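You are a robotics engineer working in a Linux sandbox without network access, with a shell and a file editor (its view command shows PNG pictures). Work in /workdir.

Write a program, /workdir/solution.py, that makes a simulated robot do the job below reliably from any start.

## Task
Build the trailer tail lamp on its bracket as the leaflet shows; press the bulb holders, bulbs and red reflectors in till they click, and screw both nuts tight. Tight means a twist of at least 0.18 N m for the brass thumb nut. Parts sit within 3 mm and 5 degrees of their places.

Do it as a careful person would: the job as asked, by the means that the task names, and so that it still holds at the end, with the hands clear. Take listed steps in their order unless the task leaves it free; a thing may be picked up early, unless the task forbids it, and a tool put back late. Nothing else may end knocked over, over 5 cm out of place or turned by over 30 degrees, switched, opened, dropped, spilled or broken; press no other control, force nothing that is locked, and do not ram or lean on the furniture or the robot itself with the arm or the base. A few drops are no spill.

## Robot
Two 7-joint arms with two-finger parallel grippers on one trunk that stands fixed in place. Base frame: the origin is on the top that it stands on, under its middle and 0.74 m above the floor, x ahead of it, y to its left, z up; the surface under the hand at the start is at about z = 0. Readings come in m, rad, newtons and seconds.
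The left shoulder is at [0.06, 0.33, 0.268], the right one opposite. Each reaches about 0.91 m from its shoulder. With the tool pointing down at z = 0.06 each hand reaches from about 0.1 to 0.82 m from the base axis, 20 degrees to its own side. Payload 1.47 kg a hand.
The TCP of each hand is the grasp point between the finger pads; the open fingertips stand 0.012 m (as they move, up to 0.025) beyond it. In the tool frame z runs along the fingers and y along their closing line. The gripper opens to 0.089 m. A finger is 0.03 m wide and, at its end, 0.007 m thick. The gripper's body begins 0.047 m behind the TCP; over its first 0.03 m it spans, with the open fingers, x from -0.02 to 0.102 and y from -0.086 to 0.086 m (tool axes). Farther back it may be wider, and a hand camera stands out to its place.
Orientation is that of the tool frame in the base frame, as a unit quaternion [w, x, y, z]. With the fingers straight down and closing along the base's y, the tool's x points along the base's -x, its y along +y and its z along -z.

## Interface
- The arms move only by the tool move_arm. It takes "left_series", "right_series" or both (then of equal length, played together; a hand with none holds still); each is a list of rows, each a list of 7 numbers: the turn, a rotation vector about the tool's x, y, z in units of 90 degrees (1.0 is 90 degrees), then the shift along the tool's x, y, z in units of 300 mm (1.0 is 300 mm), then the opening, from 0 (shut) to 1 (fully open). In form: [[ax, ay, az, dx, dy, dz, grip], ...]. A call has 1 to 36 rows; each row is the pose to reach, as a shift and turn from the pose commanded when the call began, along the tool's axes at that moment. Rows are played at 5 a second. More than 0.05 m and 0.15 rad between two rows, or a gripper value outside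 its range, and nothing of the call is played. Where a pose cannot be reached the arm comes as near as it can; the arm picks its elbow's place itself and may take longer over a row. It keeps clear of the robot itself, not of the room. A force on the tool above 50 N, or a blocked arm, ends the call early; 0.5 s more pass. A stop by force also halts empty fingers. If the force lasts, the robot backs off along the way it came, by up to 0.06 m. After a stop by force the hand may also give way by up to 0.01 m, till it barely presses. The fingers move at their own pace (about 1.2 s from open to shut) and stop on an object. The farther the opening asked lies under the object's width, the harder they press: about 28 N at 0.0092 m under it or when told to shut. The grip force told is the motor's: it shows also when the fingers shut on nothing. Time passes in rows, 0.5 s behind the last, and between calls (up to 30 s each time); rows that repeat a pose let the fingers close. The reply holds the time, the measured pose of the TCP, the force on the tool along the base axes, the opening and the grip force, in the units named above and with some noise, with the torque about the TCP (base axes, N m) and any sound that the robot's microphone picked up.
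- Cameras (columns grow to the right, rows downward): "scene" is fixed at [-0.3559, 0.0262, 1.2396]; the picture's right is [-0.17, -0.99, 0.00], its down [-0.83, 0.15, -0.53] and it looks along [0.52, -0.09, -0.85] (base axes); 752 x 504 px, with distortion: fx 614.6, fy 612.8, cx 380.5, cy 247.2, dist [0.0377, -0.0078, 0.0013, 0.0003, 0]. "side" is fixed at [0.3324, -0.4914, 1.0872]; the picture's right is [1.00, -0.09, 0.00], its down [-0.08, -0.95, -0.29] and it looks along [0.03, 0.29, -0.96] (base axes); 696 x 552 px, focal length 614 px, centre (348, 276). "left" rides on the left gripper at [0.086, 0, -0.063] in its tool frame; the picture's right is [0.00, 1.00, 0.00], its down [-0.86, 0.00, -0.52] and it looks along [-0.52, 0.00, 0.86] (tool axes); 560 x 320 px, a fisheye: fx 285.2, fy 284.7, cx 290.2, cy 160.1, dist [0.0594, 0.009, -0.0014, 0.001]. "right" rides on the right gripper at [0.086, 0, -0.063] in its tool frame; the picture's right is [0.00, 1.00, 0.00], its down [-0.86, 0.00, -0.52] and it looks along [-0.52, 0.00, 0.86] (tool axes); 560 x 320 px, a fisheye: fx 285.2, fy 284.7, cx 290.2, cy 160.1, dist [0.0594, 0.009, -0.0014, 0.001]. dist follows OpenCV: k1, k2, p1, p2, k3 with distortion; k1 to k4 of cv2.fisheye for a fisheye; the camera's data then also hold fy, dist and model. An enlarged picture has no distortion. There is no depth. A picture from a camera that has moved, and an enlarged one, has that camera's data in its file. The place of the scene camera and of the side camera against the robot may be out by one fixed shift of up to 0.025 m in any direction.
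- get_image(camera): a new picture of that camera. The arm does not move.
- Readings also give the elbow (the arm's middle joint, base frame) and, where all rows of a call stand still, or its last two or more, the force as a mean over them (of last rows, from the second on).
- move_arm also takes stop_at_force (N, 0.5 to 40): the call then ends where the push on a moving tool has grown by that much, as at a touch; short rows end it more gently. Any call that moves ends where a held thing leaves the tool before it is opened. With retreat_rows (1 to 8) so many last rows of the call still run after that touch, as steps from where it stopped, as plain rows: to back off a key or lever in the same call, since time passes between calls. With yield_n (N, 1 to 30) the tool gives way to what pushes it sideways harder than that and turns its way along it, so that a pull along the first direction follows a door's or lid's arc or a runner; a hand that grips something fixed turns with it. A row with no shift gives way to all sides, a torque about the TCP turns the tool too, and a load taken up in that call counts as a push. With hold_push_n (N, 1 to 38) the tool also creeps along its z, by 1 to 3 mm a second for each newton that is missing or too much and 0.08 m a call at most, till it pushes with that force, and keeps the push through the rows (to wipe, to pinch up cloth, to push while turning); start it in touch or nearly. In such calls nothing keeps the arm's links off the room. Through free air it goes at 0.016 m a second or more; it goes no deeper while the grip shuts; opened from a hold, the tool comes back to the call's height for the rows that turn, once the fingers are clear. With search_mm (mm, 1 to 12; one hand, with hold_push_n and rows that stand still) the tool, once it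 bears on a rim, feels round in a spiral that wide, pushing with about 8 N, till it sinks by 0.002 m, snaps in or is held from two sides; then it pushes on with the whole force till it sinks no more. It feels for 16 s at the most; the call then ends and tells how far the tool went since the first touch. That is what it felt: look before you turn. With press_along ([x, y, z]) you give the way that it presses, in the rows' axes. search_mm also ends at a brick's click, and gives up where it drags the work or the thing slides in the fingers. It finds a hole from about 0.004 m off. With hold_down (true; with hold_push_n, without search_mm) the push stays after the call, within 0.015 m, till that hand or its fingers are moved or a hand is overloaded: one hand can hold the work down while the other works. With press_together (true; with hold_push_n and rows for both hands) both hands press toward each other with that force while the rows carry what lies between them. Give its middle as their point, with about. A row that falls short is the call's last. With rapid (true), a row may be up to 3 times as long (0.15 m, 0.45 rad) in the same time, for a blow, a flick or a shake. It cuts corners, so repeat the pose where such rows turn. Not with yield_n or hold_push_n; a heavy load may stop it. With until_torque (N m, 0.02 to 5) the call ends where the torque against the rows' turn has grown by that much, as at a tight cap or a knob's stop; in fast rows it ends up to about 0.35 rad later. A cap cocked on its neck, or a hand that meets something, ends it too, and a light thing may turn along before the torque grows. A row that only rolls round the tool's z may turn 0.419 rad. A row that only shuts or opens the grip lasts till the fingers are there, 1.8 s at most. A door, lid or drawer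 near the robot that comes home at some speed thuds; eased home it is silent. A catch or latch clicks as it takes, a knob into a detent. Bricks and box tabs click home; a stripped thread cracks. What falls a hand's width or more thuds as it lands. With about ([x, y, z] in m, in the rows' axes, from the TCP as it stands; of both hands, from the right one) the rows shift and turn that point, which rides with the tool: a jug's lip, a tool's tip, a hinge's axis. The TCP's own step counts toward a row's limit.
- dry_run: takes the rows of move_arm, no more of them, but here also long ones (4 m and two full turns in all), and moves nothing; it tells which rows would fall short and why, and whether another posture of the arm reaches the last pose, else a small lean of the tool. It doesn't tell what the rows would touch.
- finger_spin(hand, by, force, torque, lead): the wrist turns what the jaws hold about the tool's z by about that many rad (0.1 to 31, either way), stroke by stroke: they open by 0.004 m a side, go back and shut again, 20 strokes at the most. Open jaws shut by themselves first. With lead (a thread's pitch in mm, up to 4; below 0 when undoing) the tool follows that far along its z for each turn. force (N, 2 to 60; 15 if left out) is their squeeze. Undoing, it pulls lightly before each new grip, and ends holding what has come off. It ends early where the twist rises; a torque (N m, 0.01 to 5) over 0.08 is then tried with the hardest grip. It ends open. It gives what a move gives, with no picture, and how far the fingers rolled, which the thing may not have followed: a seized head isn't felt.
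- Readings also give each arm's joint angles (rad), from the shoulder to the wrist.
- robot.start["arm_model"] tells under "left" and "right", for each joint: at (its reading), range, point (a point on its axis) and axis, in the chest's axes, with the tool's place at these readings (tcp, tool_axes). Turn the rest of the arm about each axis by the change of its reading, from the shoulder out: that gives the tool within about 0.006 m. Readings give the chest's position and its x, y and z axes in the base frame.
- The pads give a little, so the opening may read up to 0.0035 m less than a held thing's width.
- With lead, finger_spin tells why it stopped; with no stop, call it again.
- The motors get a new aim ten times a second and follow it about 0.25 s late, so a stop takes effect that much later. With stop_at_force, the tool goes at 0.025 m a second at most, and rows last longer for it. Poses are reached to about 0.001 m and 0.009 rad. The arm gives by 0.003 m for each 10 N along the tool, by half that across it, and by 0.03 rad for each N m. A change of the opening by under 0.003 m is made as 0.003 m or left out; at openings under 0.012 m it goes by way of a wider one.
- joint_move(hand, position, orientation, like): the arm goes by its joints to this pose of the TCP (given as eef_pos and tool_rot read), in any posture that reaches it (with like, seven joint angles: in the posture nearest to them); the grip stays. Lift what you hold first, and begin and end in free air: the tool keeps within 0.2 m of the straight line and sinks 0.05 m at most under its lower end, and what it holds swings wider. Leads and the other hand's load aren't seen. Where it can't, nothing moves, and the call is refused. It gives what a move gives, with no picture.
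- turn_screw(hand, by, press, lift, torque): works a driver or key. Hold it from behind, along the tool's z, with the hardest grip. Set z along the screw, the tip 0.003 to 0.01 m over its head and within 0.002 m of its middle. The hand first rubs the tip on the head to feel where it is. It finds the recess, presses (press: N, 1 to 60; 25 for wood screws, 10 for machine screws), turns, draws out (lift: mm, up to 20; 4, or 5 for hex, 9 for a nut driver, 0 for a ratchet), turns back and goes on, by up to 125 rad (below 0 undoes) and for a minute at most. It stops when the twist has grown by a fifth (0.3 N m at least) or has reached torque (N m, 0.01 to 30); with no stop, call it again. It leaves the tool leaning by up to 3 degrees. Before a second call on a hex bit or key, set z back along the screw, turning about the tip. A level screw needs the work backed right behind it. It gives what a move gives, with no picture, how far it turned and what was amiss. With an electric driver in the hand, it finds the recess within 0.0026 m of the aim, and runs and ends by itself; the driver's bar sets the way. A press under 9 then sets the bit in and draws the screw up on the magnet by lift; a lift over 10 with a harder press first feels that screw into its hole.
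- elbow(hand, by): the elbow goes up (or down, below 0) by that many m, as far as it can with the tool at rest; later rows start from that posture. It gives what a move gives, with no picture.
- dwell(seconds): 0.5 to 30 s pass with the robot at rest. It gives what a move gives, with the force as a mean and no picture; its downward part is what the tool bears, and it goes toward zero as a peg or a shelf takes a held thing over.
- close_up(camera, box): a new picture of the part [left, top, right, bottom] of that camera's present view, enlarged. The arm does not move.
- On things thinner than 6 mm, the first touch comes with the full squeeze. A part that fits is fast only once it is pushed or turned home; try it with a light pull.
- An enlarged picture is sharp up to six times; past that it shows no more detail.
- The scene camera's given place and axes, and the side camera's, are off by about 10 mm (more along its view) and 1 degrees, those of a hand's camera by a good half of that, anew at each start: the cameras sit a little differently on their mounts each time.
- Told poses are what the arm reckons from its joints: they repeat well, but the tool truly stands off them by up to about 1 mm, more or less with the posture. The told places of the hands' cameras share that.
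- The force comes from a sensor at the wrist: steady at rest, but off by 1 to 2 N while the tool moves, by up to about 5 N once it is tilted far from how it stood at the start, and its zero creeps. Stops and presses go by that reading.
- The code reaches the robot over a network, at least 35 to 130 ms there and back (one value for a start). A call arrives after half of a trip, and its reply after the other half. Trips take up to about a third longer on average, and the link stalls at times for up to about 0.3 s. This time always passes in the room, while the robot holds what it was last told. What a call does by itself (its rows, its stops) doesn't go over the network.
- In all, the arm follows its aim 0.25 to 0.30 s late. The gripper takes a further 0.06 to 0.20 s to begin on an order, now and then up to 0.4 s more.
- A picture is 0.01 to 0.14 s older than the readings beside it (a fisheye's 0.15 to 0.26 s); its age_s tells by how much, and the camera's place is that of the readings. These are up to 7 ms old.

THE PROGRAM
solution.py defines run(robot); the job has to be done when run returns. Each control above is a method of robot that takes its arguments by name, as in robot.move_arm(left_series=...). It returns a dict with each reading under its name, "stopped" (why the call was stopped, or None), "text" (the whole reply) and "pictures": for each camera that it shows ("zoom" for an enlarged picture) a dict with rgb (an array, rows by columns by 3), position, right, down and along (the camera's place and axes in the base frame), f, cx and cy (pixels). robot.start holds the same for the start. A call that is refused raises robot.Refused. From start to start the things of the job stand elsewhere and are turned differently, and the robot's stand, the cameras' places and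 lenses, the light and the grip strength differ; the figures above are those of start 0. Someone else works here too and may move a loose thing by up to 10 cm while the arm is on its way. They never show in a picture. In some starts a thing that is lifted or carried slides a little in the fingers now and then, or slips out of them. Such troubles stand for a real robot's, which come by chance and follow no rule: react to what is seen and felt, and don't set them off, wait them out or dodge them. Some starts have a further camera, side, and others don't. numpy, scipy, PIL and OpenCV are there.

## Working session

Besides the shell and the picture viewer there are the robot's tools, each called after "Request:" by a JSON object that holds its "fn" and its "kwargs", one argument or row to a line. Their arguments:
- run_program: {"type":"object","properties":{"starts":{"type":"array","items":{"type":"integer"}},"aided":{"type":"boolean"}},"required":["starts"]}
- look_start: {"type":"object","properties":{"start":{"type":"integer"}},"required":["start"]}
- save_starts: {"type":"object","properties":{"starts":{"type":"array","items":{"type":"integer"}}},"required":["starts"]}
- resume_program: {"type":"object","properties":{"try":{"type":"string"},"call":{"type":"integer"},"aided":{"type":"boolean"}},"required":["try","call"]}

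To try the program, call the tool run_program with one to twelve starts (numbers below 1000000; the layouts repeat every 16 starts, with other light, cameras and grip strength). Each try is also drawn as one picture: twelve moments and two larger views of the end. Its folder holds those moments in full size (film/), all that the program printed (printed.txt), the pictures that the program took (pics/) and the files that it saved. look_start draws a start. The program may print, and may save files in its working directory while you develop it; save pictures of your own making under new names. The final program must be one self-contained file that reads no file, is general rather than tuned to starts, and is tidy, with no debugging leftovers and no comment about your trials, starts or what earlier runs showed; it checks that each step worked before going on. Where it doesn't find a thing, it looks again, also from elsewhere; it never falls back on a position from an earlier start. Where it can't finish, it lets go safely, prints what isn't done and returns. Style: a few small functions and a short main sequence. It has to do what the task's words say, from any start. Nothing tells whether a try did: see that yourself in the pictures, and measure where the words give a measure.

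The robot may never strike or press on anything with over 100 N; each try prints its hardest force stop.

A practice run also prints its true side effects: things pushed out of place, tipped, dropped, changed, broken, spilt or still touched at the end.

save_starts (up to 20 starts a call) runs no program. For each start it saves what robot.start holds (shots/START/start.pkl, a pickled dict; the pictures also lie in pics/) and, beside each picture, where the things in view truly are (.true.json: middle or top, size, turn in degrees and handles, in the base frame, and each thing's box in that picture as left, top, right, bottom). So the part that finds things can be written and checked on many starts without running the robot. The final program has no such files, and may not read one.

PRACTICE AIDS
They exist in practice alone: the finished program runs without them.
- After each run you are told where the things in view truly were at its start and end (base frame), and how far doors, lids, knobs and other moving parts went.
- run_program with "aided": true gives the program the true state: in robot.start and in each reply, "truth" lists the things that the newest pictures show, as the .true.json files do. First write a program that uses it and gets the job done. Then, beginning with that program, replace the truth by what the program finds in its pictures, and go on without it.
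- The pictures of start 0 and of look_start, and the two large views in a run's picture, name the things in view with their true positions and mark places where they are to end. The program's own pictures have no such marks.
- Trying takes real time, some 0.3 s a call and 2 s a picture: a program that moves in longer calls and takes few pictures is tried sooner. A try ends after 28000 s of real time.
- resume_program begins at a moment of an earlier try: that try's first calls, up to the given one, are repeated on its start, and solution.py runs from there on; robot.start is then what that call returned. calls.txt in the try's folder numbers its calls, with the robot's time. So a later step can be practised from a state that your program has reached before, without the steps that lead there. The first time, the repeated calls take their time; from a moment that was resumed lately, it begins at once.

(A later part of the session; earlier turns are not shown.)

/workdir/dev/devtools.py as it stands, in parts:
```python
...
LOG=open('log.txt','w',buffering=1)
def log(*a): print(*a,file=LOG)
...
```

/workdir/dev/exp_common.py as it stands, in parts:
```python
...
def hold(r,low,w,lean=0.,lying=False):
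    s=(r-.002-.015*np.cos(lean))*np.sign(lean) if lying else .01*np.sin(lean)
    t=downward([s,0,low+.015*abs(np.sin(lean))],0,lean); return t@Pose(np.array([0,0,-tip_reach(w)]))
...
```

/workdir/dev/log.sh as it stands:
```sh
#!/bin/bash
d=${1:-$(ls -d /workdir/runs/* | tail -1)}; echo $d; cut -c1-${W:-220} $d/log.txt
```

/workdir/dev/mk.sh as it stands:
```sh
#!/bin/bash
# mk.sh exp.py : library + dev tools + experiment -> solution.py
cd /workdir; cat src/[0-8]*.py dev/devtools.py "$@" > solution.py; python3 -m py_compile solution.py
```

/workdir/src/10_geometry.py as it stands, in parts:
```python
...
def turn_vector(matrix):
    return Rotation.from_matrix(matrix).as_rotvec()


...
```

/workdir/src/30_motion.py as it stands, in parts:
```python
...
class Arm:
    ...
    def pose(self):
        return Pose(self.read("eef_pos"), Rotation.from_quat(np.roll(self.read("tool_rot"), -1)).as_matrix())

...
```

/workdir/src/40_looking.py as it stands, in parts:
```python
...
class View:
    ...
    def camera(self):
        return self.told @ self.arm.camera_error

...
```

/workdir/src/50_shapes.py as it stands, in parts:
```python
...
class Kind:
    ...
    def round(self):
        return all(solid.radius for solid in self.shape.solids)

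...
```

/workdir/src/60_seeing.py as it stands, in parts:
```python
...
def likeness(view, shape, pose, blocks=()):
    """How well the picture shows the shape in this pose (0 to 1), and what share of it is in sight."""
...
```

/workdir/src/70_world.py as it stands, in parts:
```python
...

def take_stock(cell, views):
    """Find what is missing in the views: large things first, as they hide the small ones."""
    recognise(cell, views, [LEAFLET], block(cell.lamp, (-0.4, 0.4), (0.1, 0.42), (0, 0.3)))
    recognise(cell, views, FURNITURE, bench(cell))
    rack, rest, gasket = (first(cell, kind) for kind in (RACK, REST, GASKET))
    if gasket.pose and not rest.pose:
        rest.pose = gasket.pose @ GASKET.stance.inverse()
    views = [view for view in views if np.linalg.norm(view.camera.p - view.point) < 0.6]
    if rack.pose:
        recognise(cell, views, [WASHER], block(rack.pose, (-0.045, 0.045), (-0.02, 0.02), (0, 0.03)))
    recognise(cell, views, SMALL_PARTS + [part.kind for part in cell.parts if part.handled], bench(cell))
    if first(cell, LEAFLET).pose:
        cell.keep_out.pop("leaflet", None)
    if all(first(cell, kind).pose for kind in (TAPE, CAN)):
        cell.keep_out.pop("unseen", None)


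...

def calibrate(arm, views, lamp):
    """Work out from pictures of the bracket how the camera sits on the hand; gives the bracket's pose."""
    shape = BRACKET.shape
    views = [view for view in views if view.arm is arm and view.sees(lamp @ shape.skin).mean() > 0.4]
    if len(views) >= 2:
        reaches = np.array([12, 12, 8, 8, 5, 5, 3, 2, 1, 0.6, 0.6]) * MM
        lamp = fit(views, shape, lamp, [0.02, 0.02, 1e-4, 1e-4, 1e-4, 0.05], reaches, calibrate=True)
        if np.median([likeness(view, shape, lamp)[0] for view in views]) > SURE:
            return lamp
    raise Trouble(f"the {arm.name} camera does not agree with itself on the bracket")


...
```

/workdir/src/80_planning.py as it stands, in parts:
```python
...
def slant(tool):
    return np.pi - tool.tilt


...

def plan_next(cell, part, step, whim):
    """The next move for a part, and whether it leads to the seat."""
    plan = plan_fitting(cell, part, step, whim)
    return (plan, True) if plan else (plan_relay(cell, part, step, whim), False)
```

```bash
cd /workdir && cat >> dev/devtools.py <<'EOF'
import builtins
def print(*a,**k):
    builtins.print(*a,**k) if 'file' in k else (builtins.print(*a,file=LOG),builtins.print(*a))
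def _trace(name,show):
    f=globals()[name]
    def g(*a,**k):
        t=time.process_time()
        try: r=f(*a,**k)
        except Exception as e:
            log(f'{name} raised {type(e).__name__}: {e}'); raise
        s=show(r,*a,**k)
        if s: log(f'{name}: {s}'+(f' [{time.process_time()-t:.0f}s cpu]' if time.process_time()-t>3 else ''))
        return r
    globals()[name]=g
def _pp(p): return 'None' if not p else f'{p.p} yaw{p.yaw:.3f} tilt{p.tilt:.3f}'
def _stock(r,cell,views):
    pickle.dump([(str(p),p.pose and (p.pose.p,p.pose.R)) for p in cell.parts],open(f'stock{cell.n:04d}.pkl','wb'))
    return 'missing '+', '.join(str(p) for p in cell.parts if not p.pose)+' | hunches '+', '.join(f'{k.name} {s:.2f} {m[:2].round(3)}' for s,k,m in cell.hunches)
_trace('take_stock',_stock)
_trace('survey',lambda r,cell:'lamp '+_pp(cell.lamp)+''.join(f'\n    {p}: {p.middle} yaw{p.pose.yaw:.2f}' for p in cell.parts if p.pose))
_trace('calibrate',lambda r,arm,*a:f'{arm.name} {_pp(r)} err {arm.camera_error.p} {turn_vector(arm.camera_error.R)}')
_trace('plan_next',lambda r,cell,part,step,whim:f'== {part} {"FIT" if r[1] else "RELAY"} {r[0].arm.name} cost{r[0].cost:.1f} slants {slant(r[0].source@r[0].hold):.2f} {slant(r[0].target@r[0].hold):.2f} open{r[0].opening:.3f} from {r[0].source.p} to {r[0].target.p} hold {r[0].hold.p}')
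_trace('examine',lambda r,views,kind,pose,*a:len(views)==1 and np.linalg.norm(views[0].camera.p-pose.p)<.24 and r[0]>.0 and f'{kind.name} {r[0]:.2f} moved {(r[1].p-pose.p)*1000} -> {_pp(r[1])}')
_trace('lamp_in',lambda r,view,b:f'shift {(r.p-view.arm.cell.lamp.p)*1000} yaw {r.yaw-view.arm.cell.lamp.yaw:.4f} tilt {r.tilt:.4f}')
_cl=check_load
def check_load(arm):
    b=arm.in_hand; v=_cl(arm); a=arm.in_hand
    log(f'check_load: shift {(a.p-b.p)*1000} turn {turn_vector(a.R@b.R.T)} like {likeness(v,arm.load.kind.shape,arm.pose@a)}'); return v
_inst=install
def install(cell,step):
    log(f'#### STEP {STEPS.index(step)} {step.kind.name} at call {cell.n} clock {cell.reading["clock"]:.0f}')
    pickle.dump(dict(n=cell.n,lamp=(cell.lamp.p,cell.lamp.R),keep=list(cell.keep_out),parts=[(p.pose and (p.pose.p,p.pose.R),p.last_seen,p.handled,p.clicked,p.fitted) for p in cell.parts],
        arms=[((a.camera_error.p,a.camera_error.R),a.rest,a.resting,a.asked,(a.aim.p,a.aim.R)) for a in cell.arms]),open(f'state{STEPS.index(step):02d}.pkl','wb'))
    return _inst(cell,step)
EOF
dev/mk.sh
```

```text
(no output)
```

Request:
{"fn": "run_program", "kwargs": {
  "starts": [2,4,15,8]
}}

```text
start 2: the program ran to its end; ended at 4681 s after 2570 calls; force stops 0; side effects: none; picture: runs/017_start2/film.png
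truly, at the start (base frame, m): blue lamp gasket middle [0.549, 0.324, 0.014], turned -46.0 degrees; black lamp cover middle [0.298, -0.05, 0.017], turned -47.0 degrees; chrome reflector cup middle [0.025, 0.104, 0.013], turned 105.0 degrees; orange lamp lens middle [0.083, -0.062, 0.019], turned -91.0 degrees; chrome reflector cup middle [0.422, 0.009, 0.013], turned 21.0 degrees; red lamp lens middle [0.094, -0.185, 0.019], turned 21.0 degrees; chrome reflector cup middle [0.196, 0.296, 0.013], turned 158.0 degrees; white lamp lens middle [0.247, -0.122, 0.019], turned 146.0 degrees; nylon washer middle [0.625, 0.487, 0.02], turned -154.0 degrees; nylon washer middle [0.58, 0.465, 0.02], turned -154.0 degrees; orange bulb holder middle [0.839, 0.206, 0.014], turned -43.0 degrees; orange lamp bulb middle [0.556, 0.567, 0.009], turned 36.0 degrees; red bulb holder middle [0.555, 0.153, 0.014], turned 112.0 degrees; red lamp bulb middle [0.527, 0.076, 0.009], turned -176.0 degrees; white bulb holder middle [0.693, 0.397, 0.014], turned -172.0 degrees; white lamp bulb middle [0.744, 0.427, 0.009], turned -123.0 degrees
truly, at the end (base frame, m): blue lamp gasket middle [0.403, 0.162, 0.016], turned -135.0 degrees; black lamp cover middle [0.298, -0.05, 0.017], turned -47.0 degrees; chrome reflector cup middle [0.359, 0.119, 0.031], turned 57.0 degrees; orange lamp lens middle [0.083, -0.062, 0.019], turned -91.0 degrees; chrome reflector cup middle [0.447, 0.207, 0.031], turned 43.0 degrees; red lamp lens middle [0.094, -0.185, 0.019], turned 21.0 degrees; chrome reflector cup middle [0.403, 0.162, 0.031], turned 179.0 degrees; white lamp lens middle [0.247, -0.122, 0.019], turned 146.0 degrees; nylon washer middle [0.625, 0.487, 0.02], turned -154.0 degrees;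 nylon washer middle [0.58, 0.465, 0.02], turned -154.0 degrees; orange bulb holder middle [0.447, 0.207, 0.019], turned 161.0 degrees; orange lamp bulb middle [0.411, 0.495, 0.022], turned 72.0 degrees; red bulb holder middle [0.403, 0.163, 0.019], turned 115.0 degrees; red lamp bulb middle [0.527, 0.076, 0.009], turned -176.0 degrees; white bulb holder middle [0.359, 0.119, 0.018], turned 142.0 degrees; white lamp bulb middle [0.744, 0.427, 0.009], turned -123.0 degrees
the fingers did not close on the orange holder; trying again
the orange bulb is nowhere to be seen; trying again
the orange bulb is nowhere to be seen; trying again
the orange bulb is nowhere to be seen; trying again
the orange bulb is nowhere to be seen; trying again
the orange bulb is nowhere to be seen; trying again
the orange bulb is nowhere to be seen; trying again
the orange bulb is nowhere to be seen; trying again
Stopped: the orange bulb could not be fitted. Not fitted: orange bulb, red bulb, white bulb, orange lens, red lens, white lens, cover, washer, washer, nut, nut, reflector, reflector.

start 4: the program ran to its end; ended at 311 s after 194 calls; force stops 0; side effects: none; picture: runs/017_start4/film.png
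truly, at the start (base frame, m): blue lamp gasket middle [0.362, 0.428, 0.014], turned 2.0 degrees; black lamp cover middle [0.473, -0.127, 0.017], turned -92.0 degrees; chrome reflector cup middle [0.102, -0.241, 0.013], turned 105.0 degrees; orange lamp lens middle [0.224, -0.049, 0.019], turned -153.0 degrees; chrome reflector cup middle [0.192, -0.16, 0.013], turned -156.0 degrees; red lamp lens middle [0.189, 0.051, 0.019], turned -163.0 degrees; chrome reflector cup middle [0.479, 0.213, 0.013], turned -67.0 degrees; white lamp lens middle [0.36, -0.186, 0.019], turned 15.0 degrees; nylon washer middle [0.25, 0.56, 0.02], turned -90.0 degrees; nylon washer middle [0.25, 0.51, 0.02], turned -90.0 degrees; orange bulb holder middle [0.238, 0.325, 0.014], turned 149.0 degrees; orange lamp bulb middle [0.383, 0.637, 0.01], turned 99.0 degrees; red bulb holder middle [0.503, 0.675, 0.014], turned 163.0 degrees; red lamp bulb middle [0.448, 0.562, 0.009], turned -4.0 degrees; white bulb holder middle [0.353, 0.59, 0.014], turned -16.0 degrees; white lamp bulb middle [0.142, 0.501, 0.009], turned 152.0 degrees
truly, at the end (base frame, m): blue lamp gasket middle [0.37, 0.2, 0.016], turned -90.0 degrees; black lamp cover middle [0.473, -0.127, 0.017], turned -92.0 degrees; chrome reflector cup middle [0.102, -0.241, 0.013], turned 105.0 degrees; orange lamp lens middle [0.224, -0.049, 0.019], turned -153.0 degrees; chrome reflector cup middle [0.192, -0.16, 0.013], turned -156.0 degrees; red lamp lens middle [0.189, 0.051, 0.019], turned -163.0 degrees; chrome reflector cup middle [0.479, 0.213, 0.013], turned -67.0 degrees; white lamp lens middle [0.36, -0.186, 0.019], turned 15.0 degrees; nylon washer middle [0.25, 0.56, 0.02], turned -90.0 degrees; nylon washer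 middle [0.25, 0.51, 0.02], turned -90.0 degrees; orange bulb holder middle [0.369, 0.261, 0.022], turned 149.0 degrees; orange lamp bulb middle [0.383, 0.637, 0.01], turned 99.0 degrees; red bulb holder middle [0.503, 0.675, 0.014], turned 163.0 degrees; red lamp bulb middle [0.448, 0.562, 0.009], turned -4.0 degrees; white bulb holder middle [0.353, 0.59, 0.014], turned -16.0 degrees; white lamp bulb middle [0.142, 0.501, 0.009], turned 152.0 degrees
Stopped: the orange holder could not be fitted. Not fitted: orange holder, red holder, white holder, cup, cup, cup, orange bulb, red bulb, white bulb, orange lens, red lens, white lens, cover, washer, washer, nut, nut, reflector, reflector.

start 15: the program ran to its end; ended at 590 s after 368 calls; force stops 0; side effects: none; picture: runs/017_start15/film.png
truly, at the start (base frame, m): blue lamp gasket middle [0.562, 0.322, 0.014], turned -45.0 degrees; black lamp cover middle [0.165, 0.07, 0.017], turned 142.0 degrees; chrome reflector cup middle [0.338, -0.044, 0.013], turned -12.0 degrees; orange lamp lens middle [-0.029, -0.111, 0.019], turned -157.0 degrees; chrome reflector cup middle [0.133, -0.084, 0.013], turned -49.0 degrees; red lamp lens middle [0.073, -0.165, 0.019], turned -12.0 degrees; chrome reflector cup middle [0.295, -0.14, 0.013], turned 147.0 degrees; white lamp lens middle [-0.012, 0.161, 0.019], turned 120.0 degrees; nylon washer middle [0.596, 0.463, 0.02], turned -123.0 degrees; nylon washer middle [0.569, 0.421, 0.02], turned -123.0 degrees; orange bulb holder middle [0.75, 0.371, 0.014], turned 151.0 degrees; orange lamp bulb middle [0.305, 0.426, 0.009], turned 70.0 degrees; red bulb holder middle [0.352, 0.328, 0.014], turned 78.0 degrees; red lamp bulb middle [0.364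, 0.309, 0.009], turned 145.0 degrees; white bulb holder middle [0.394, 0.529, 0.014], turned -41.0 degrees; white lamp bulb middle [0.387, 0.444, 0.009], turned 30.0 degrees
truly, at the end (base frame, m): blue lamp gasket middle [0.403, 0.162, 0.016], turned -135.0 degrees; black lamp cover middle [0.122, 0.043, 0.017], turned 143.0 degrees; chrome reflector cup middle [0.447, 0.207, 0.031], turned 33.0 degrees; orange lamp lens middle [-0.029, -0.111, 0.019], turned -157.0 degrees; chrome reflector cup middle [0.358, 0.12, 0.031], turned -1.0 degrees; red lamp lens middle [0.073, -0.165, 0.019], turned -12.0 degrees; chrome reflector cup middle [0.402, 0.162, 0.031], turned -166.0 degrees; white lamp lens middle [-0.012, 0.161, 0.019], turned 120.0 degrees; nylon washer middle [0.596, 0.463, 0.02], turned -123.0 degrees; nylon washer middle [0.569, 0.421, 0.02], turned -123.0 degrees; orange bulb holder middle [0.447, 0.207, 0.018], turned 129.0 degrees; orange lamp bulb middle [0.305, 0.426, 0.009], turned 70.0 degrees; red bulb holder middle [0.403, 0.163, 0.019], turned 54.0 degrees; red lamp bulb middle [0.363, 0.308, 0.009], turned 146.0 degrees; white bulb holder middle [0.358, 0.119, 0.019], turned -109.0 degrees; white lamp bulb middle [0.387, 0.444, 0.009], turned 30.0 degrees
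the left arm finds no way; trying again
the left arm finds no way; trying again
the left arm finds no way; trying again
the left arm finds no way; trying again
the left arm finds no way; trying again
the left arm finds no way; trying again
the left arm finds no way; trying again
the left arm finds no way; trying again
the left arm finds no way; trying again
the left arm finds no way; trying again
the left arm finds no way; trying again
the left arm finds no way; trying again
the left arm finds no way; trying again
the left arm finds no way; trying again
the left arm finds no way; trying again
the left arm finds no way; trying again
Stopped: the orange bulb could not be fitted. Not fitted: orange bulb, red bulb, white bulb, orange lens, red lens, white lens, cover, washer, washer, nut, nut, reflector, reflector.

start 8: the program ran to its end; ended at 904 s after 499 calls; force stops 0; side effects: none; picture: runs/017_start8/film.png
truly, at the start (base frame, m): blue lamp gasket middle [0.37, 0.175, 0.014], turned 0.0 degrees; black lamp cover middle [0.37, -0.275, 0.017], turned 0.0 degrees; chrome reflector cup middle [0.198, -0.104, 0.013], turned -145.0 degrees; orange lamp lens middle [0.375, -0.447, 0.019], turned 80.0 degrees; chrome reflector cup middle [0.541, -0.356, 0.013], turned -111.0 degrees; red lamp lens middle [0.182, -0.276, 0.019], turned 78.0 degrees; chrome reflector cup middle [0.251, -0.391, 0.013], turned 126.0 degrees; white lamp lens middle [0.527, -0.462, 0.019], turned -157.0 degrees; nylon washer middle [0.25, 0.31, 0.02], turned -90.0 degrees; nylon washer middle [0.25, 0.26, 0.02], turned -90.0 degrees; orange bulb holder middle [0.192, 0.269, 0.014], turned -166.0 degrees; orange lamp bulb middle [0.461, -0.002, 0.009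], turned -107.0 degrees; red bulb holder middle [0.294, 0.372, 0.014], turned -73.0 degrees; red lamp bulb middle [0.424, 0.309, 0.009], turned -88.0 degrees; white bulb holder middle [0.691, 0.34, 0.014], turned -53.0 degrees; white lamp bulb middle [0.504, 0.405, 0.009], turned 167.0 degrees
truly, at the end (base frame, m): blue lamp gasket middle [0.37, -0.051, 0.016], turned -90.0 degrees; black lamp cover middle [0.37, -0.275, 0.017], turned 0.0 degrees; chrome reflector cup middle [0.198, -0.104, 0.013], turned -145.0 degrees; orange lamp lens middle [0.375, -0.447, 0.019], turned 80.0 degrees; chrome reflector cup middle [0.541, -0.356, 0.013], turned -111.0 degrees; red lamp lens middle [0.182, -0.276, 0.019], turned 78.0 degrees; chrome reflector cup middle [0.251, -0.391, 0.013], turned 126.0 degrees; white lamp lens middle [0.527, -0.462, 0.019], turned -157.0 degrees; nylon washer middle [0.25, 0.31, 0.02], turned -90.0 degrees; nylon washer middle [0.25, 0.26, 0.02], turned -90.0 degrees; orange bulb holder middle [0.369, 0.011, 0.019], turned -121.0 degrees; orange lamp bulb middle [0.461, -0.002, 0.009], turned -107.0 degrees; red bulb holder middle [0.37, -0.05, 0.018], turned 17.0 degrees; red lamp bulb middle [0.424, 0.309, 0.009], turned -88.0 degrees; white bulb holder middle [0.37, -0.112, 0.018], turned -118.0 degrees; white lamp bulb middle [0.504, 0.405, 0.009], turned 167.0 degrees
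the fingers did not close on the white holder; trying again
no arm can take the white holder from where it lies; trying again
no arm can take the white holder from where it lies; trying again
no arm can take the white holder from where it lies; trying again
no arm can take the white holder from where it lies; trying again
no arm can take the white holder from where it lies; trying again
no arm can take the white holder from where it lies; trying again
no arm can take the white holder from where it lies; trying again
no arm can take the white holder from where it lies; trying again
no arm can take the white holder from where it lies; trying again
no arm can take the white holder from where it lies; trying again
Stopped: the white holder could not be fitted. Not fitted: white holder, cup, cup, cup, orange bulb, red bulb, white bulb, orange lens, red lens, white lens, cover, washer, washer, nut, nut, reflector, reflector.
```

```bash
cd /workdir; dev/log.sh runs/017_start4 | sed -n '/^survey/,$p' | head -170
```

```text
survey: lamp [ 0.3694  0.199  -0.    ] yaw-1.573 tilt0.000
    bracket: [0.3463 0.1991 0.035 ] yaw-1.57
    leaflet: [0.6492 0.1937 0.1336] yaw-1.56
    gasket's rest: [0.3616 0.427  0.0051] yaw0.03
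    gasket: [0.3616 0.427  0.0131] yaw0.03
    cover: [ 0.4718 -0.1282  0.0169] yaw1.53
    rack: [0.2746 0.5342 0.0085] yaw-1.57
    tape: [0.6812 0.75   0.0213] yaw0.00
    can: [ 0.6897 -0.3503  0.0623] yaw0.00
    orange holder: [0.238  0.3242 0.0131] yaw0.00
    red holder: [0.5026 0.674  0.0123] yaw0.00
    white holder: [0.3526 0.5897 0.013 ] yaw0.00
    orange bulb: [0.3821 0.6374 0.0107] yaw0.12
    red bulb: [0.4482 0.5614 0.0093] yaw3.08
    white bulb: [0.1417 0.5005 0.0097] yaw-0.46
    orange lens: [ 0.223  -0.0496  0.0193] yaw-0.00
    red lens: [0.188  0.0507 0.019 ] yaw0.00
    white lens: [ 0.3593 -0.1871  0.0202] yaw0.00
    cup: [ 0.1911 -0.1609  0.0141] yaw0.00
    cup: [0.4782 0.2118 0.0132] yaw0.00
    cup: [ 0.101  -0.2413  0.0145] yaw-0.00
    nut: [0.4424 0.6132 0.0103] yaw0.00
    nut: [0.4355 0.2879 0.0111] yaw0.00
    reflector: [0.5293 0.5406 0.0066] yaw-0.00
    reflector: [0.5127 0.281  0.0076] yaw-0.00
    washer: [0.25   0.5097 0.0203] yaw-0.00
    washer: [0.2502 0.5597 0.0203] yaw0.00 [58s cpu]
#### STEP 0 gasket at call 73 clock 140
plan_next: == gasket FIT left cost0.0 slants 0.00 0.00 open0.078 from [0.3616 0.427  0.0111] to [0.3694 0.199  0.019 ] hold [0.     0.     0.0178]
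  [74] 142s move_ l  p[0.3955,0.6442,0.1605] F[0.5,-0.4,-0.2] w0.0779 
  [75] 143s joint l  p[0.3619,0.4263,0.0987] F[0.2,-0.1,0.2] w0.0779 
  picture v0077
examine: gasket 0.95 moved [-0.8988  0.8166  0.7607] -> [0.3607 0.4279 0.0118] yaw0.025 tilt0.000
  [78] 146s move_ l  p[0.3603,0.4273,0.0799] F[0.8,-0.2,-0.1] w0.0779 
  [79] 147s move_ l  p[0.3611,0.4284,0.0796] F[0.4,-0.1,0.2] w0.0779 
  [80] 147s move_ l  p[0.3611,0.4282,0.0796] F[0.5,-0.2,0.4] w0.0779 
  [81] 150s move_ l {'stop_at_force': 5} p[0.361,0.4275,0.0292] F[0.7,-0.5,0.1] w0.0779 
  [82] 152s move_ l  p[0.3612,0.4274,0.0292] F[-0.1,-0.4,2.2] w0.0601 
  [83] 153s move_ l  p[0.3606,0.4275,0.0898] F[0.4,-0.5,-0.7] w0.0601 
  [84] 156s joint l  p[0.4314,0.2998,0.111] F[0.6,-0.3,-0.6] w0.0601 
  [85] 158s joint l  p[0.3692,0.1998,0.1175] F[0.1,-0.2,-0.8] w0.0601 
  picture v0087
check_load: shift [0.229  0.8978 0.0106] turn [0.0007 0.0039 0.0021] like (np.float64(0.9235718045981933), np.float64(0.7150259067357513))
lamp_in: shift [ 0.5114 -0.0093 -0.0716] yaw -0.0009 tilt 0.0003
  [88] 161s move_ l  p[0.3714,0.1985,0.0952] F[0.2,0.2,-0.4] w0.0601 
  [89] 162s move_ l  p[0.3703,0.1991,0.0959] F[0.3,-0.1,-0.9] w0.0601 
  [90] 162s move_ l  p[0.3709,0.1985,0.0957] F[0.2,-0.1,-0.7] w0.0601 
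  [91] 164s move_ l {'stop_at_force': 3.5} p[0.3711,0.199,0.0867] F[0.1,0.7,-0.6] w0.0601 stopped in row 6 (left hand): FORCE
  [92] 170s move_ l {'hold_push_n': 8,'search_mm': 3} p[0.3708,0.201,0.0344] F[-0.1,0.0,1.0] w0.0601 the left tool went since the first touch: [-0.0005,0.0017,-0.0521] | stopped in row 3 (left hand): it sank and bears ag
  [93] 171s move_ l  p[0.3708,0.201,0.0344] F[0.2,-0.1,-0.5] w0.0696 
  [94] 173s move_ l  p[0.3705,0.2007,0.1049] F[0.5,0.1,0.0] w0.0696 
  picture v0096
examine: gasket 0.86 moved [ 0.3475 -0.0077  2.3354] -> [0.3703 0.199  0.0163] yaw-1.573 tilt0.000
examine: gasket 0.86 moved [ 0.3522 -0.0294 -0.6329] -> [0.3703 0.199  0.0163] yaw-1.573 tilt0.000
examine: gasket 0.14 moved [-1.7517  0.3062 -3.4932] -> [0.3682 0.1993 0.0664] yaw-1.573 tilt0.000
#### STEP 1 orange holder at call 96 clock 174
plan_next: == orange holder FIT right cost0.9 slants 0.20 0.20 open0.042 from [ 0.238   0.3242 -0.0009] to [0.3695 0.261  0.0115] hold [0.0028 0.     0.0434]
  [97] 177s move_ r  p[0.3282,-0.4764,0.692] F[0.6,-0.3,-0.2] w0.0416 
  [98] 179s joint l  p[0.4979,0.3523,0.4088] F[0.2,0.0,0.2] w0.0696 
  [99] 181s joint l  p[0.3276,0.4758,0.6922] F[0.3,-0.1,-0.4] w0.0696 
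  [100] 183s joint r  p[0.587,-0.0962,0.4704] F[0.3,-0.7,-0.4] w0.0416 
  [101] 185s joint r  p[0.2452,0.3165,0.1112] F[-0.5,-0.3,0.3] w0.0416 
  picture v0103
examine: orange holder 0.91 moved [-0.6703  0.9241  0.4402] -> [ 0.2373  0.3251 -0.0005] yaw2.356 tilt0.000
  [104] 187s move_ r  p[0.2421,0.3204,0.0919] F[0.0,-0.7,-0.2] w0.0416 
  [105] 190s move_ r {'stop_at_force': 5} p[0.2351,0.3269,0.0433] F[-0.3,-0.4,0.1] w0.0416 
  [106] 192s move_ r  p[0.2352,0.3268,0.0434] F[-0.4,-0.5,0.1] w0.0241 
  [107] 194s move_ r  p[0.2353,0.3263,0.1028] F[-0.3,-0.3,-0.3] w0.0241 
  [108] 195s joint r  p[0.3676,0.263,0.0923] F[0.3,-0.6,0.1] w0.0241 
  picture v0110
check_load: shift [-0.1504  0.5187  0.2519] turn [ 0.001  -0.012   0.0001] like (np.float64(0.6188874124379021), np.float64(0.8936170212765957))
lamp_in: shift [-0.2171  0.4004  0.4551] yaw -0.0001 tilt 0.0020
  [111] 197s move_ r  p[0.3675,0.2624,0.0708] F[-0.2,-0.6,-0.1] w0.0241 
  [112] 200s move_ r {'stop_at_force': 3.5} p[0.3671,0.2627,0.0569] F[-0.3,-0.2,0.0] w0.0241 stopped in row 11 (right hand): FORCE
  [113] 210s move_ r {'hold_push_n': 8,'search_mm': 3} p[0.3679,0.264,0.0524] F[-0.7,0.1,0.4] w0.0241 the right tool went since the first touch: [0.0004,0.0004,-0.0023] | stopped in row 3 (right hand): it sank and bears 
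  [114] 211s move_ r  p[0.3679,0.264,0.0523] F[-0.5,-0.2,0.1] w0.0327 
  [115] 213s move_ r  p[0.3681,0.2637,0.1228] F[-0.2,-0.2,0.0] w0.0327 
  picture v0117
examine: orange holder 0.92 moved [-0.0119  0.8907  4.7589] -> [0.3693 0.2623 0.0096] yaw2.354 tilt0.000
examine: orange holder 0.17 moved [0.592  0.5908 0.8063] -> [0.3699 0.262  0.0196] yaw2.354 tilt0.000
examine: orange holder 0.92 moved [-0.0302  0.9066 -0.1301] -> [0.3693 0.2624 0.0097] yaw2.354 tilt0.000
  [118] 216s move_ r  p[0.3681,0.2637,0.1227] F[-0.1,-0.3,0.1] w0.0119 
  [119] 217s joint r  p[0.3691,0.2626,0.1075] F[-0.4,0.0,0.2] w0.0119 
  [120] 218s move_ r  p[0.369,0.2624,0.0743] F[0.1,-0.3,0.2] w0.0119 
  [121] 219s move_ r  p[0.369,0.2623,0.0744] F[0.1,-0.5,0.3] w0.0119 
  [122] 220s move_ r  p[0.3702,0.2618,0.0743] F[0.1,-0.4,0.0] w0.0119 
  [123] 222s move_ r {'stop_at_force': 3} p[0.3701,0.2618,0.0624] F[-0.3,-0.4,0.7] w0.0119 stopped in row 9 (right hand): FORCE
  [124] 223s move_ r  p[0.3701,0.2618,0.0623] F[-0.2,-0.8,2.7] w0.0119 
  [125] 225s move_ r  p[0.3702,0.2619,0.0623] F[-1.1,-2.4,5.7] w0.0119 
  [126] 227s move_ r  p[0.3702,0.2621,0.0622] F[-1.2,-2.9,9.3] w0.0125 
  [127] 228s move_ r  p[0.37,0.2621,0.0621] F[-1.5,-3.6,12.4] w0.0125 
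  [128] 230s move_ r  p[0.3695,0.2619,0.062] F[0.6,0.2,13.7] w0.0125 
  [129] 233s move_ r  p[0.3688,0.2611,0.0619] F[4.4,4.7,14.4] w0.0129 
  [130] 235s move_ r  p[0.3673,0.2601,0.062] F[6.1,6.0,16.9] w0.0132 
  [131] 237s move_ r  p[0.3655,0.2582,0.062] F[7.6,7.7,19.7] w0.0135 
  [132] 239s move_ r  p[0.3645,0.2566,0.0616] F[8.7,8.4,22.0] w0.0139 
  [133] 242s move_ r  p[0.3703,0.2621,0.0625] F[0.1,-0.5,0.1] w0.0116 
  [134] 243s move_ r  p[0.3696,0.2626,0.1284] F[-0.3,-0.5,0.3] w0.0119 
  picture v0136
examine: orange holder 0.94 moved [-0.1948 -0.3702 -1.4543] -> [0.3691 0.262  0.0083] yaw-2.586 tilt0.092
examine: orange holder 0.18 moved [-1.5169 -1.2829  3.082 ] -> [0.3678 0.2611 0.0268] yaw2.354 tilt0.000
examine: orange holder 0.94 moved [-0.1596 -0.3378 -6.3321] -> [0.3691 0.262  0.0084] yaw-2.618 tilt0.094
plan_next: == orange holder FIT right cost0.1 slants 0.09 0.00 open0.042 from [0.3691 0.262  0.0083] to [0.3695 0.261  0.0115] hold [0.     0.     0.0409]
  [137] 246s move_ r  p[0.369,0.2622,0.1275] F[-0.2,-0.5,-0.3] w0.0419 
  [138] 250s joint r  p[0.3602,0.2564,0.1182] F[-0.2,-0.7,-0.3] w0.0419 
  picture v0140
examine: orange holder 0.89 moved [ 0.1427 -0.9544  0.2297] -> [0.3692 0.261  0.0085] yaw-2.114 tilt0.094
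plan_next: == orange holder FIT right cost0.1 slants 0.09 0.00 open0.042 from [0.3692 0.261  0.0085] to [0.3695 0.261  0.0115] hold [0.     0.     0.0409]
  [141] 253s move_ r  p[0.3602,0.2566,0.1186] F[0.0,-0.6,-0.1] w0.0419 
  [142] 255s joint r  p[0.364,0.2518,0.119] F[0.0,-0.3,-0.1] w0.0419 
  picture v0144
examine: orange holder 0.88 moved [-0.2107  0.8099 -0.8996] -> [0.369  0.2619 0.0076] yaw-2.277 tilt0.128
plan_next: == orange holder FIT right cost0.1 slants 0.13 0.00 open0.042 from [0.369  0.2619 0.0076] to [0.3695 0.261  0.0115] hold [0.     0.     0.0409]
  [145] 258s move_ r  p[0.3638,0.2519,0.1189] F[0.1,-0.5,-0.1] w0.0419 
  [146] 259s joint r  p[0.3594,0.2512,0.118] F[-0.2,-0.6,0.0] w0.0419 
  picture v0148
examine: orange holder 0.89 moved [-0.2061 -0.0874  0.126 ] -> [0.3688 0.2618 0.0077] yaw-2.079 tilt0.122
plan_next: == orange holder FIT right cost0.1 slants 0.12 0.00 open0.042 from [0.3688 0.2618 0.0077] to [0.3695 0.261  0.0115] hold [0.     0.     0.0409]
  [149] 262s move_ r  p[0.3596,0.2511,0.1181] F[0.0,-0.7,0.0] w0.0419 
  [150] 263s joint r  p[0.362,0.2499,0.1182] F[0.1,-0.6,-0.2] w0.0419 
  picture v0152
examine: orange holder 0.91 moved [-0.1133  0.6318 -0.8025] -> [0.3687 0.2624 0.0069] yaw-2.168 tilt0.123
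plan_next: == orange holder FIT right cost0.1 slants 0.12 0.00 open0.042 from [0.3687 0.2624 0.0069] to [0.3695 0.261  0.0115] hold [0.     0.     0.0409]
  [153] 266s move_ r  p[0.362,0.2499,0.1183] F[-0.1,-0.7,-0.3] w0.0419 
  [154] 268s joint r  p[0.3612,0.2513,0.1167] F[0.4,-0.5,-0.1] w0.0419 
  picture v0156
examine: orange holder 0.85 moved [ 0.4994 -1.1876  1.5823] -> [0.3692 0.2612 0.0085] yaw-2.100 tilt0.095
plan_next: == orange holder FIT right cost0.1 slants 0.09 0.00 open0.042 from [0.3692 0.2612 0.0085] to [0.3695 0.261  0.0115] hold [0.     0.     0.0409]
  [157] 270s move_ r  p[0.3613,0.2513,0.1168] F[0.4,-0.6,-0.1] w0.0419 
  [158] 272s joint r  p[0.3638,0.2521,0.1189] F[0.2,-0.7,-0.2] w0.0419 
  picture v0160
examine: orange holder 0.90 moved [-0.21    0.3284 -0.6725] -> [0.369  0.2615 0.0078] yaw-2.259 tilt0.124
plan_next: == orange holder FIT right cost0.1 slants 0.12 0.00 open0.042 from [0.369  0.2615 0.0078] to [0.3695 0.261  0.0115] hold [0.     0.     0.0409]
  [161] 275s move_ r  p[0.364,0.2519,0.119] F[0.4,-0.7,0.0] w0.0419 
  [162] 276s joint r  p[0.3605,0.251,0.1183] F[0.4,-0.4,-0.2] w0.0419 
  picture v0164
examine: orange holder 0.87 moved [ 0.0872 -0.202   0.4326] -> [0.3691 0.2613 0.0082] yaw-2.029 tilt0.115
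plan_next: == orange holder FIT right cost0.1 slants 0.11 0.00 open0.042 from [0.3691 0.2613 0.0082] to [0.3695 0.261  0.0115] hold [0.     0.     0.0409]
  [165] 279s move_ r  p[0.3606,0.251,0.1181] F[0.1,-0.5,-0.1] w0.0419 
  [166] 281s joint r  p[0.3638,0.2501,0.1183] F[-0.1,-0.3,0.0] w0.0419 
  picture v0168
examine: orange holder 0.86 moved [-0.4651  1.0654 -1.0986] -> [0.3686 0.2624 0.0071] yaw-2.167 tilt0.120
plan_next: == orange holder FIT right cost0.1 slants 0.12 0.00 open0.042 from [0.3686 0.2624 0.0071] to [0.3695 0.261  0.0115] hold [0.     0.     0.0409]
  [169] 283s move_ r  p[0.3637,0.2501,0.1183] F[0.0,-0.3,0.1] w0.0419 
  [170] 285s joint r  p[0.3612,0.2515,0.1179] F[0.2,-0.4,-0.1] w0.0419 
  picture v0172
examine: orange holder 0.89 moved [ 0.0066 -0.529   0.2141] -> [0.3686 0.2619 0.0074] yaw-2.049 tilt0.103
plan_next: == orange holder FIT right cost0.1 slants 0.10 0.00 open0.042 from [0.3686 0.2619 0.0074] to [0.3695 0.261  0.0115] hold [0.     0.     0.0409]
  [173] 288s move_ r  p[0.3613,0.2512,0.1175] F[-0.1,-0.5,-0.4] w0.0419 
  [174] 290s joint r  p[0.3641,0.2516,0.1178] F[0.4,-0.8,0.0] w0.0419 
  picture v0176
examine: orange holder 0.85 moved [ 0.1517  0.2859 -0.0612] -> [0.3688 0.2622 0.0073] yaw-2.205 tilt0.122
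plan_next: == orange holder FIT right cost0.1 slants 0.12 0.00 open0.042 from [0.3688 0.2622 0.0073] to [0.3695 0.261  0.0115] hold [0.     0.     0.0409]
  [177] 293s move_ r  p[0.3638,0.2517,0.1179] F[0.0,-0.6,-0.2] w0.0419 
  [178] 294s joint r  p[0.3611,0.2515,0.1175] F[0.3,-0.6,-0.4] w0.0419 
  picture v0180
examine: orange holder 0.89 moved [ 0.4685 -1.1007  0.846 ] -> [0.3693 0.2611 0.0081] yaw-2.216 tilt0.091
plan_next: == orange holder FIT right cost0.1 slants 0.09 0.00 open0.042 from [0.3693 0.2611 0.0081] to [0.3695 0.261  0.0115] hold [0.     0.     0.0409]
  [181] 297s move_ r  p[0.3609,0.2516,0.1176] F[0.6,-0.2,-0.5] w0.0419 
  [182] 298s joint r  p[0.3633,0.2529,0.1188] F[0.3,-0.4,-0.4] w0.0419 
  picture v0184
examine: orange holder 0.89 moved [0.3361 0.0096 0.3227] -> [0.3696 0.2611 0.0085] yaw-2.219 tilt0.091
plan_next: == orange holder FIT right cost0.1 slants 0.09 0.00 open0.042 from [0.3696 0.2611 0.0085] to [0.3695 0.261  0.0115] hold [0.     0.     0.0409]
  [185] 301s move_ r  p[0.3631,0.2529,0.1186] F[0.2,-0.4,-0.3] w0.0419 
  [186] 302s joint r  p[0.3631,0.2529,0.1186] F[0.0,-0.3,-0.3] w0.0419 
  picture v0188
examine: orange holder 0.89 moved [-0.1828  0.2334 -0.2143] -> [0.3694 0.2613 0.0083] yaw-2.153 tilt0.095
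plan_next: == orange holder FIT right cost0.1 slants 0.09 0.00 open0.042 from [0.3694 0.2613 0.0083] to [0.3695 0.261  0.0115] hold [0.     0.     0.0409]
  [189] 304s move_ r  p[0.3631,0.2529,0.1186] F[0.0,-0.4,-0.3] w0.0419 
  [190] 305s joint r  p[0.3636,0.2526,0.1186] F[0.1,-0.5,-0.4] w0.0419 
```

View /workdir/runs/017_start2/film.png

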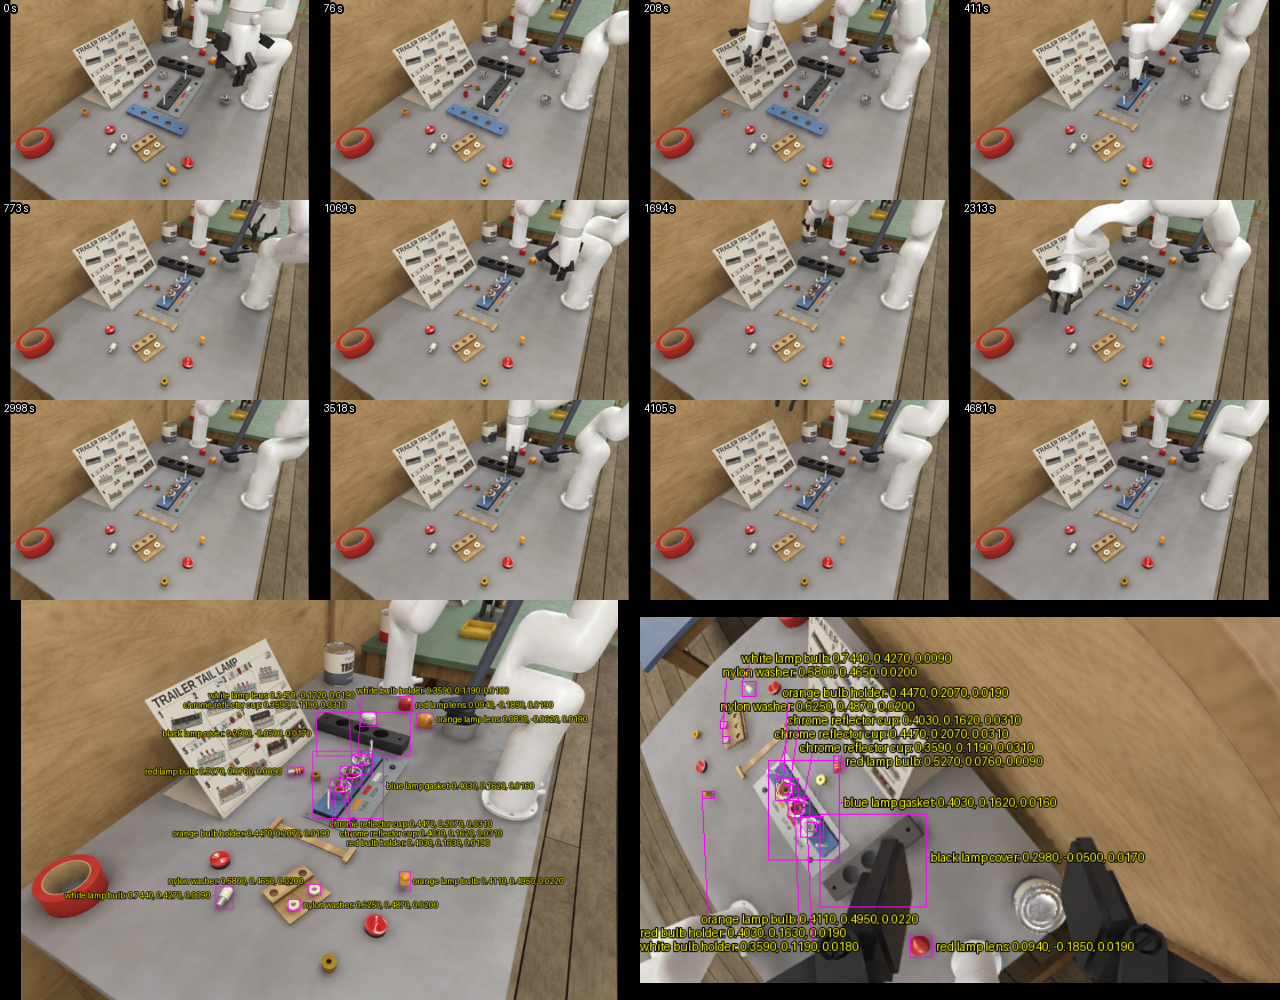

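```bash
cd /workdir && cat > dev/lg.sh <<'EOF'
#!/bin/bash
# lg.sh run fromstep tostep : compact log of steps
d=$(ls -d /workdir/runs/*$1 | tail -1); awk -v a=$2 -v b=${3:-$2} '/^#### STEP/{s=$3+0;on=1} on&&s>=a&&s<=b' $d/log.txt | grep -v "^  picture" | sed -e "s/stopped in row [0-9]* ([a-z]* hand): //; s/{'stop_at_force': \([0-9.]*\)}/feel\1/; s/the [a-z]* tool went since the first touch/went/; s/move_/m/; s/'hold_push_n'/push/; s/'search_mm'/s/; s/np.float64//g; s/\([[, ]-\?\)0\./\1./g" | cut -c1-${W:-190}
EOF
chmod +x dev/lg.sh; dev/lg.sh 017_start2 1 1 | grep -v joint | head -90
```

```text
#### STEP 1 orange holder at call 143 clock 267
plan_next: == orange holder FIT left cost2.8 slants .39 .39 open0.033 from [ .8409  .2032 -.0024] to [.4477 .2059 .0115] hold [.0012 .     .0448]
  [144] 270s m l  p[.4023,.1618,.1034] F[.3,.4,.0] w0.0325 
examine: orange holder .90 moved [-.4444  1.9083  .9868] -> [ .8404  .2051 -.0014] yaw-0.393 tilt0.000
  [149] 277s m l  p[.8245,.2122,.0899] F[.0,.5,-.3] w0.0325 
  [150] 278s m l  p[.8227,.2113,.0894] F[.1,.7,-.4] w0.0325 
  [151] 278s m l  p[.8243,.2124,.0899] F[.2,.7,-.4] w0.0325 
  [152] 281s m l feel5 p[.8419,.2056,.0433] F[.0,.7,.1] w0.0325 
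  [153] 283s m l  p[.8416,.2057,.0429] F[.0,.7,-.2] w0.0 
  [154] 285s m l  p[.8416,.2057,.0438] F[.0,.7,-.3] w0.0328 
  [155] 287s m l  p[.8169,.2141,.1072] F[.3,.6,-.1] w0.0328 
the fingers did not close on the orange holder; trying again
plan_next: == orange holder FIT left cost2.9 slants .39 .39 open0.033 from [ .8404  .2051 -.0014] to [.4477 .2059 .0115] hold [.0012 .     .0448]
  [156] 289s m l  p[.817,.2146,.1078] F[.1,.7,-.4] w0.0328 
examine: orange holder .01 moved [1.4244 1.1273 .1676] -> [ .8418  .2062 -.0012] yaw-0.785 tilt0.000
examine: orange holder .82 moved [-.144   .5804 -.7903] -> [ .8053  .2428 -.0008] yaw0.000 tilt0.000
examine: orange holder .82 moved [-.0422  .0311 -.1129] -> [ .8052  .2428 -.0009] yaw0.000 tilt0.000
take_stock: missing  | hunches 
plan_next: == orange holder FIT left cost0.9 slants .20 .20 open0.042 from [ .8052  .2428 -.0009] to [.4477 .2059 .0115] hold [.0028 .     .0434]
  [160] 294s m l  p[.8223,.2229,.1087] F[.0,.6,.1] w0.0421 
examine: orange holder .85 moved [-.7481 -.0746 -.4996] -> [ .8045  .2427 -.0014] yaw0.393 tilt0.000
  [165] 300s m l  p[.798,.2402,.0913] F[.1,.4,.1] w0.0421 
  [166] 303s m l feel5 p[.8076,.2442,.0426] F[.3,.5,.1] w0.0421 
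  [167] 305s m l  p[.8073,.2438,.042] F[.3,.4,.1] w0.0237 
  [168] 307s m l  p[.8068,.244,.102] F[.2,.2,-.6] w0.0237 
check_load: shift [.3187 .4986 .1355] turn [ .0003 -.0248 -.0001] like ((0.5700452617235096), (0.9347826086956522))
lamp_in: shift [-.2214 -.2454 -.3856] yaw -.0001 tilt .0053
  [173] 315s m l  p[.4436,.2031,.0694] F[.2,.2,.3] w0.0237 
  [174] 316s m l  p[.4445,.2029,.0695] F[.2,.4,.3] w0.0237 
  [175] 317s m l  p[.4443,.2028,.0693] F[.1,.3,.1] w0.0237 
  [176] 320s m l feel3.5 p[.4441,.203,.0554] F[.0,.5,.3] w0.0237 FORCE
  [177] 331s m l {push: 8,s: 3} p[.4435,.2057,.0488] F[.5,.3,.9] w0.0237 went: [-.0005,.0027,-.0065] | it sank and bears again,or is held from two sides
  [178] 332s m l  p[.4435,.2057,.0487] F[.0,.2,.5] w0.0325 
  [179] 334s m l  p[.4437,.2051,.1193] F[-.1,.2,.4] w0.0325 
examine: orange holder .89 moved [-.5036  .2076  2.0299] -> [.447  .2059 .006 ] yaw1.045 tilt0.102
examine: orange holder .24 moved [-.2674  1.1003 -.0655] -> [.4472 .2068 .0179] yaw-2.355 tilt0.000
examine: orange holder .89 moved [-.4468  .2733 -2.8823] -> [.447  .2059 .0061] yaw1.047 tilt0.101
plan_next: == orange holder FIT left cost0.1 slants .10 .00 open0.042 from [.447  .2059 .0061] to [.4477 .2059 .0115] hold [.     .     .0409]
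  [182] 337s m l  p[.4438,.2051,.1191] F[-.1,.3,.3] w0.0416 
examine: orange holder .88 moved [ .0892 -.8309 -.3614] -> [.4471 .2051 .0057] yaw1.166 tilt0.128
plan_next: == orange holder FIT left cost0.2 slants .13 .00 open0.042 from [.4471 .2051 .0057] to [.4477 .2059 .0115] hold [.     .     .0409]
  [186] 341s m l  p[.4524,.2158,.1164] F[-.1,.3,.1] w0.0416 
examine: orange holder .87 moved [-.1719  1.0937 -.0233] -> [.4469 .2062 .0057] yaw0.814 tilt0.096
plan_next: == orange holder FIT left cost0.3 slants .10 .00 open0.042 from [.4469 .2062 .0057] to [.4477 .2059 .0115] hold [.     .     .0409]
  [190] 346s m l  p[.4531,.2186,.1157] F[.2,.4,.4] w0.0416 
examine: orange holder .86 moved [ .9544 -.5724  .7892] -> [.4479 .2056 .0065] yaw1.484 tilt0.065
  [194] 353s m l  p[.4542,.2142,.1161] F[.2,.2,.2] w0.0117 
  [196] 355s m l  p[.4476,.2054,.0741] F[.2,.5,.4] w0.0117 
  [197] 356s m l  p[.4477,.2054,.0745] F[.2,.6,.5] w0.0117 
  [198] 359s m l feel3 p[.4483,.2059,.0601] F[-.1,.5,.7] w0.0117 FORCE
  [199] 360s m l  p[.4485,.2058,.06] F[-.1,.5,2.7] w0.0117 
  [200] 362s m l  p[.4486,.2054,.0597] F[-.4,.5,6.4] w0.0112 
  [201] 363s m l  p[.4483,.2051,.0588] F[-2.3,-1.0,11.6] w0.0117 
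  [202] 365s m l  p[.4481,.2047,.0572] F[-1.4,-2.7,11.8] w0.0117 heard: snap
  [203] 367s m l  p[.448,.206,.0606] F[.0,.3,.1] w0.0117 
  [204] 368s m l  p[.4477,.2056,.1276] F[.1,.5,.2] w0.0117 
examine: orange holder .82 moved [-.1027 -.097  -2.568 ] -> [.4478 .2055 .0039] yaw1.484 tilt0.000
examine: orange holder .20 moved [-.6072 -.4308  3.3199] -> [.4473 .2052 .0238] yaw2.527 tilt0.054
examine: orange holder .37 moved [-.6079 -.8734 -3.855 ] -> [.4473 .2047 .0076] yaw1.911 tilt0.063
```

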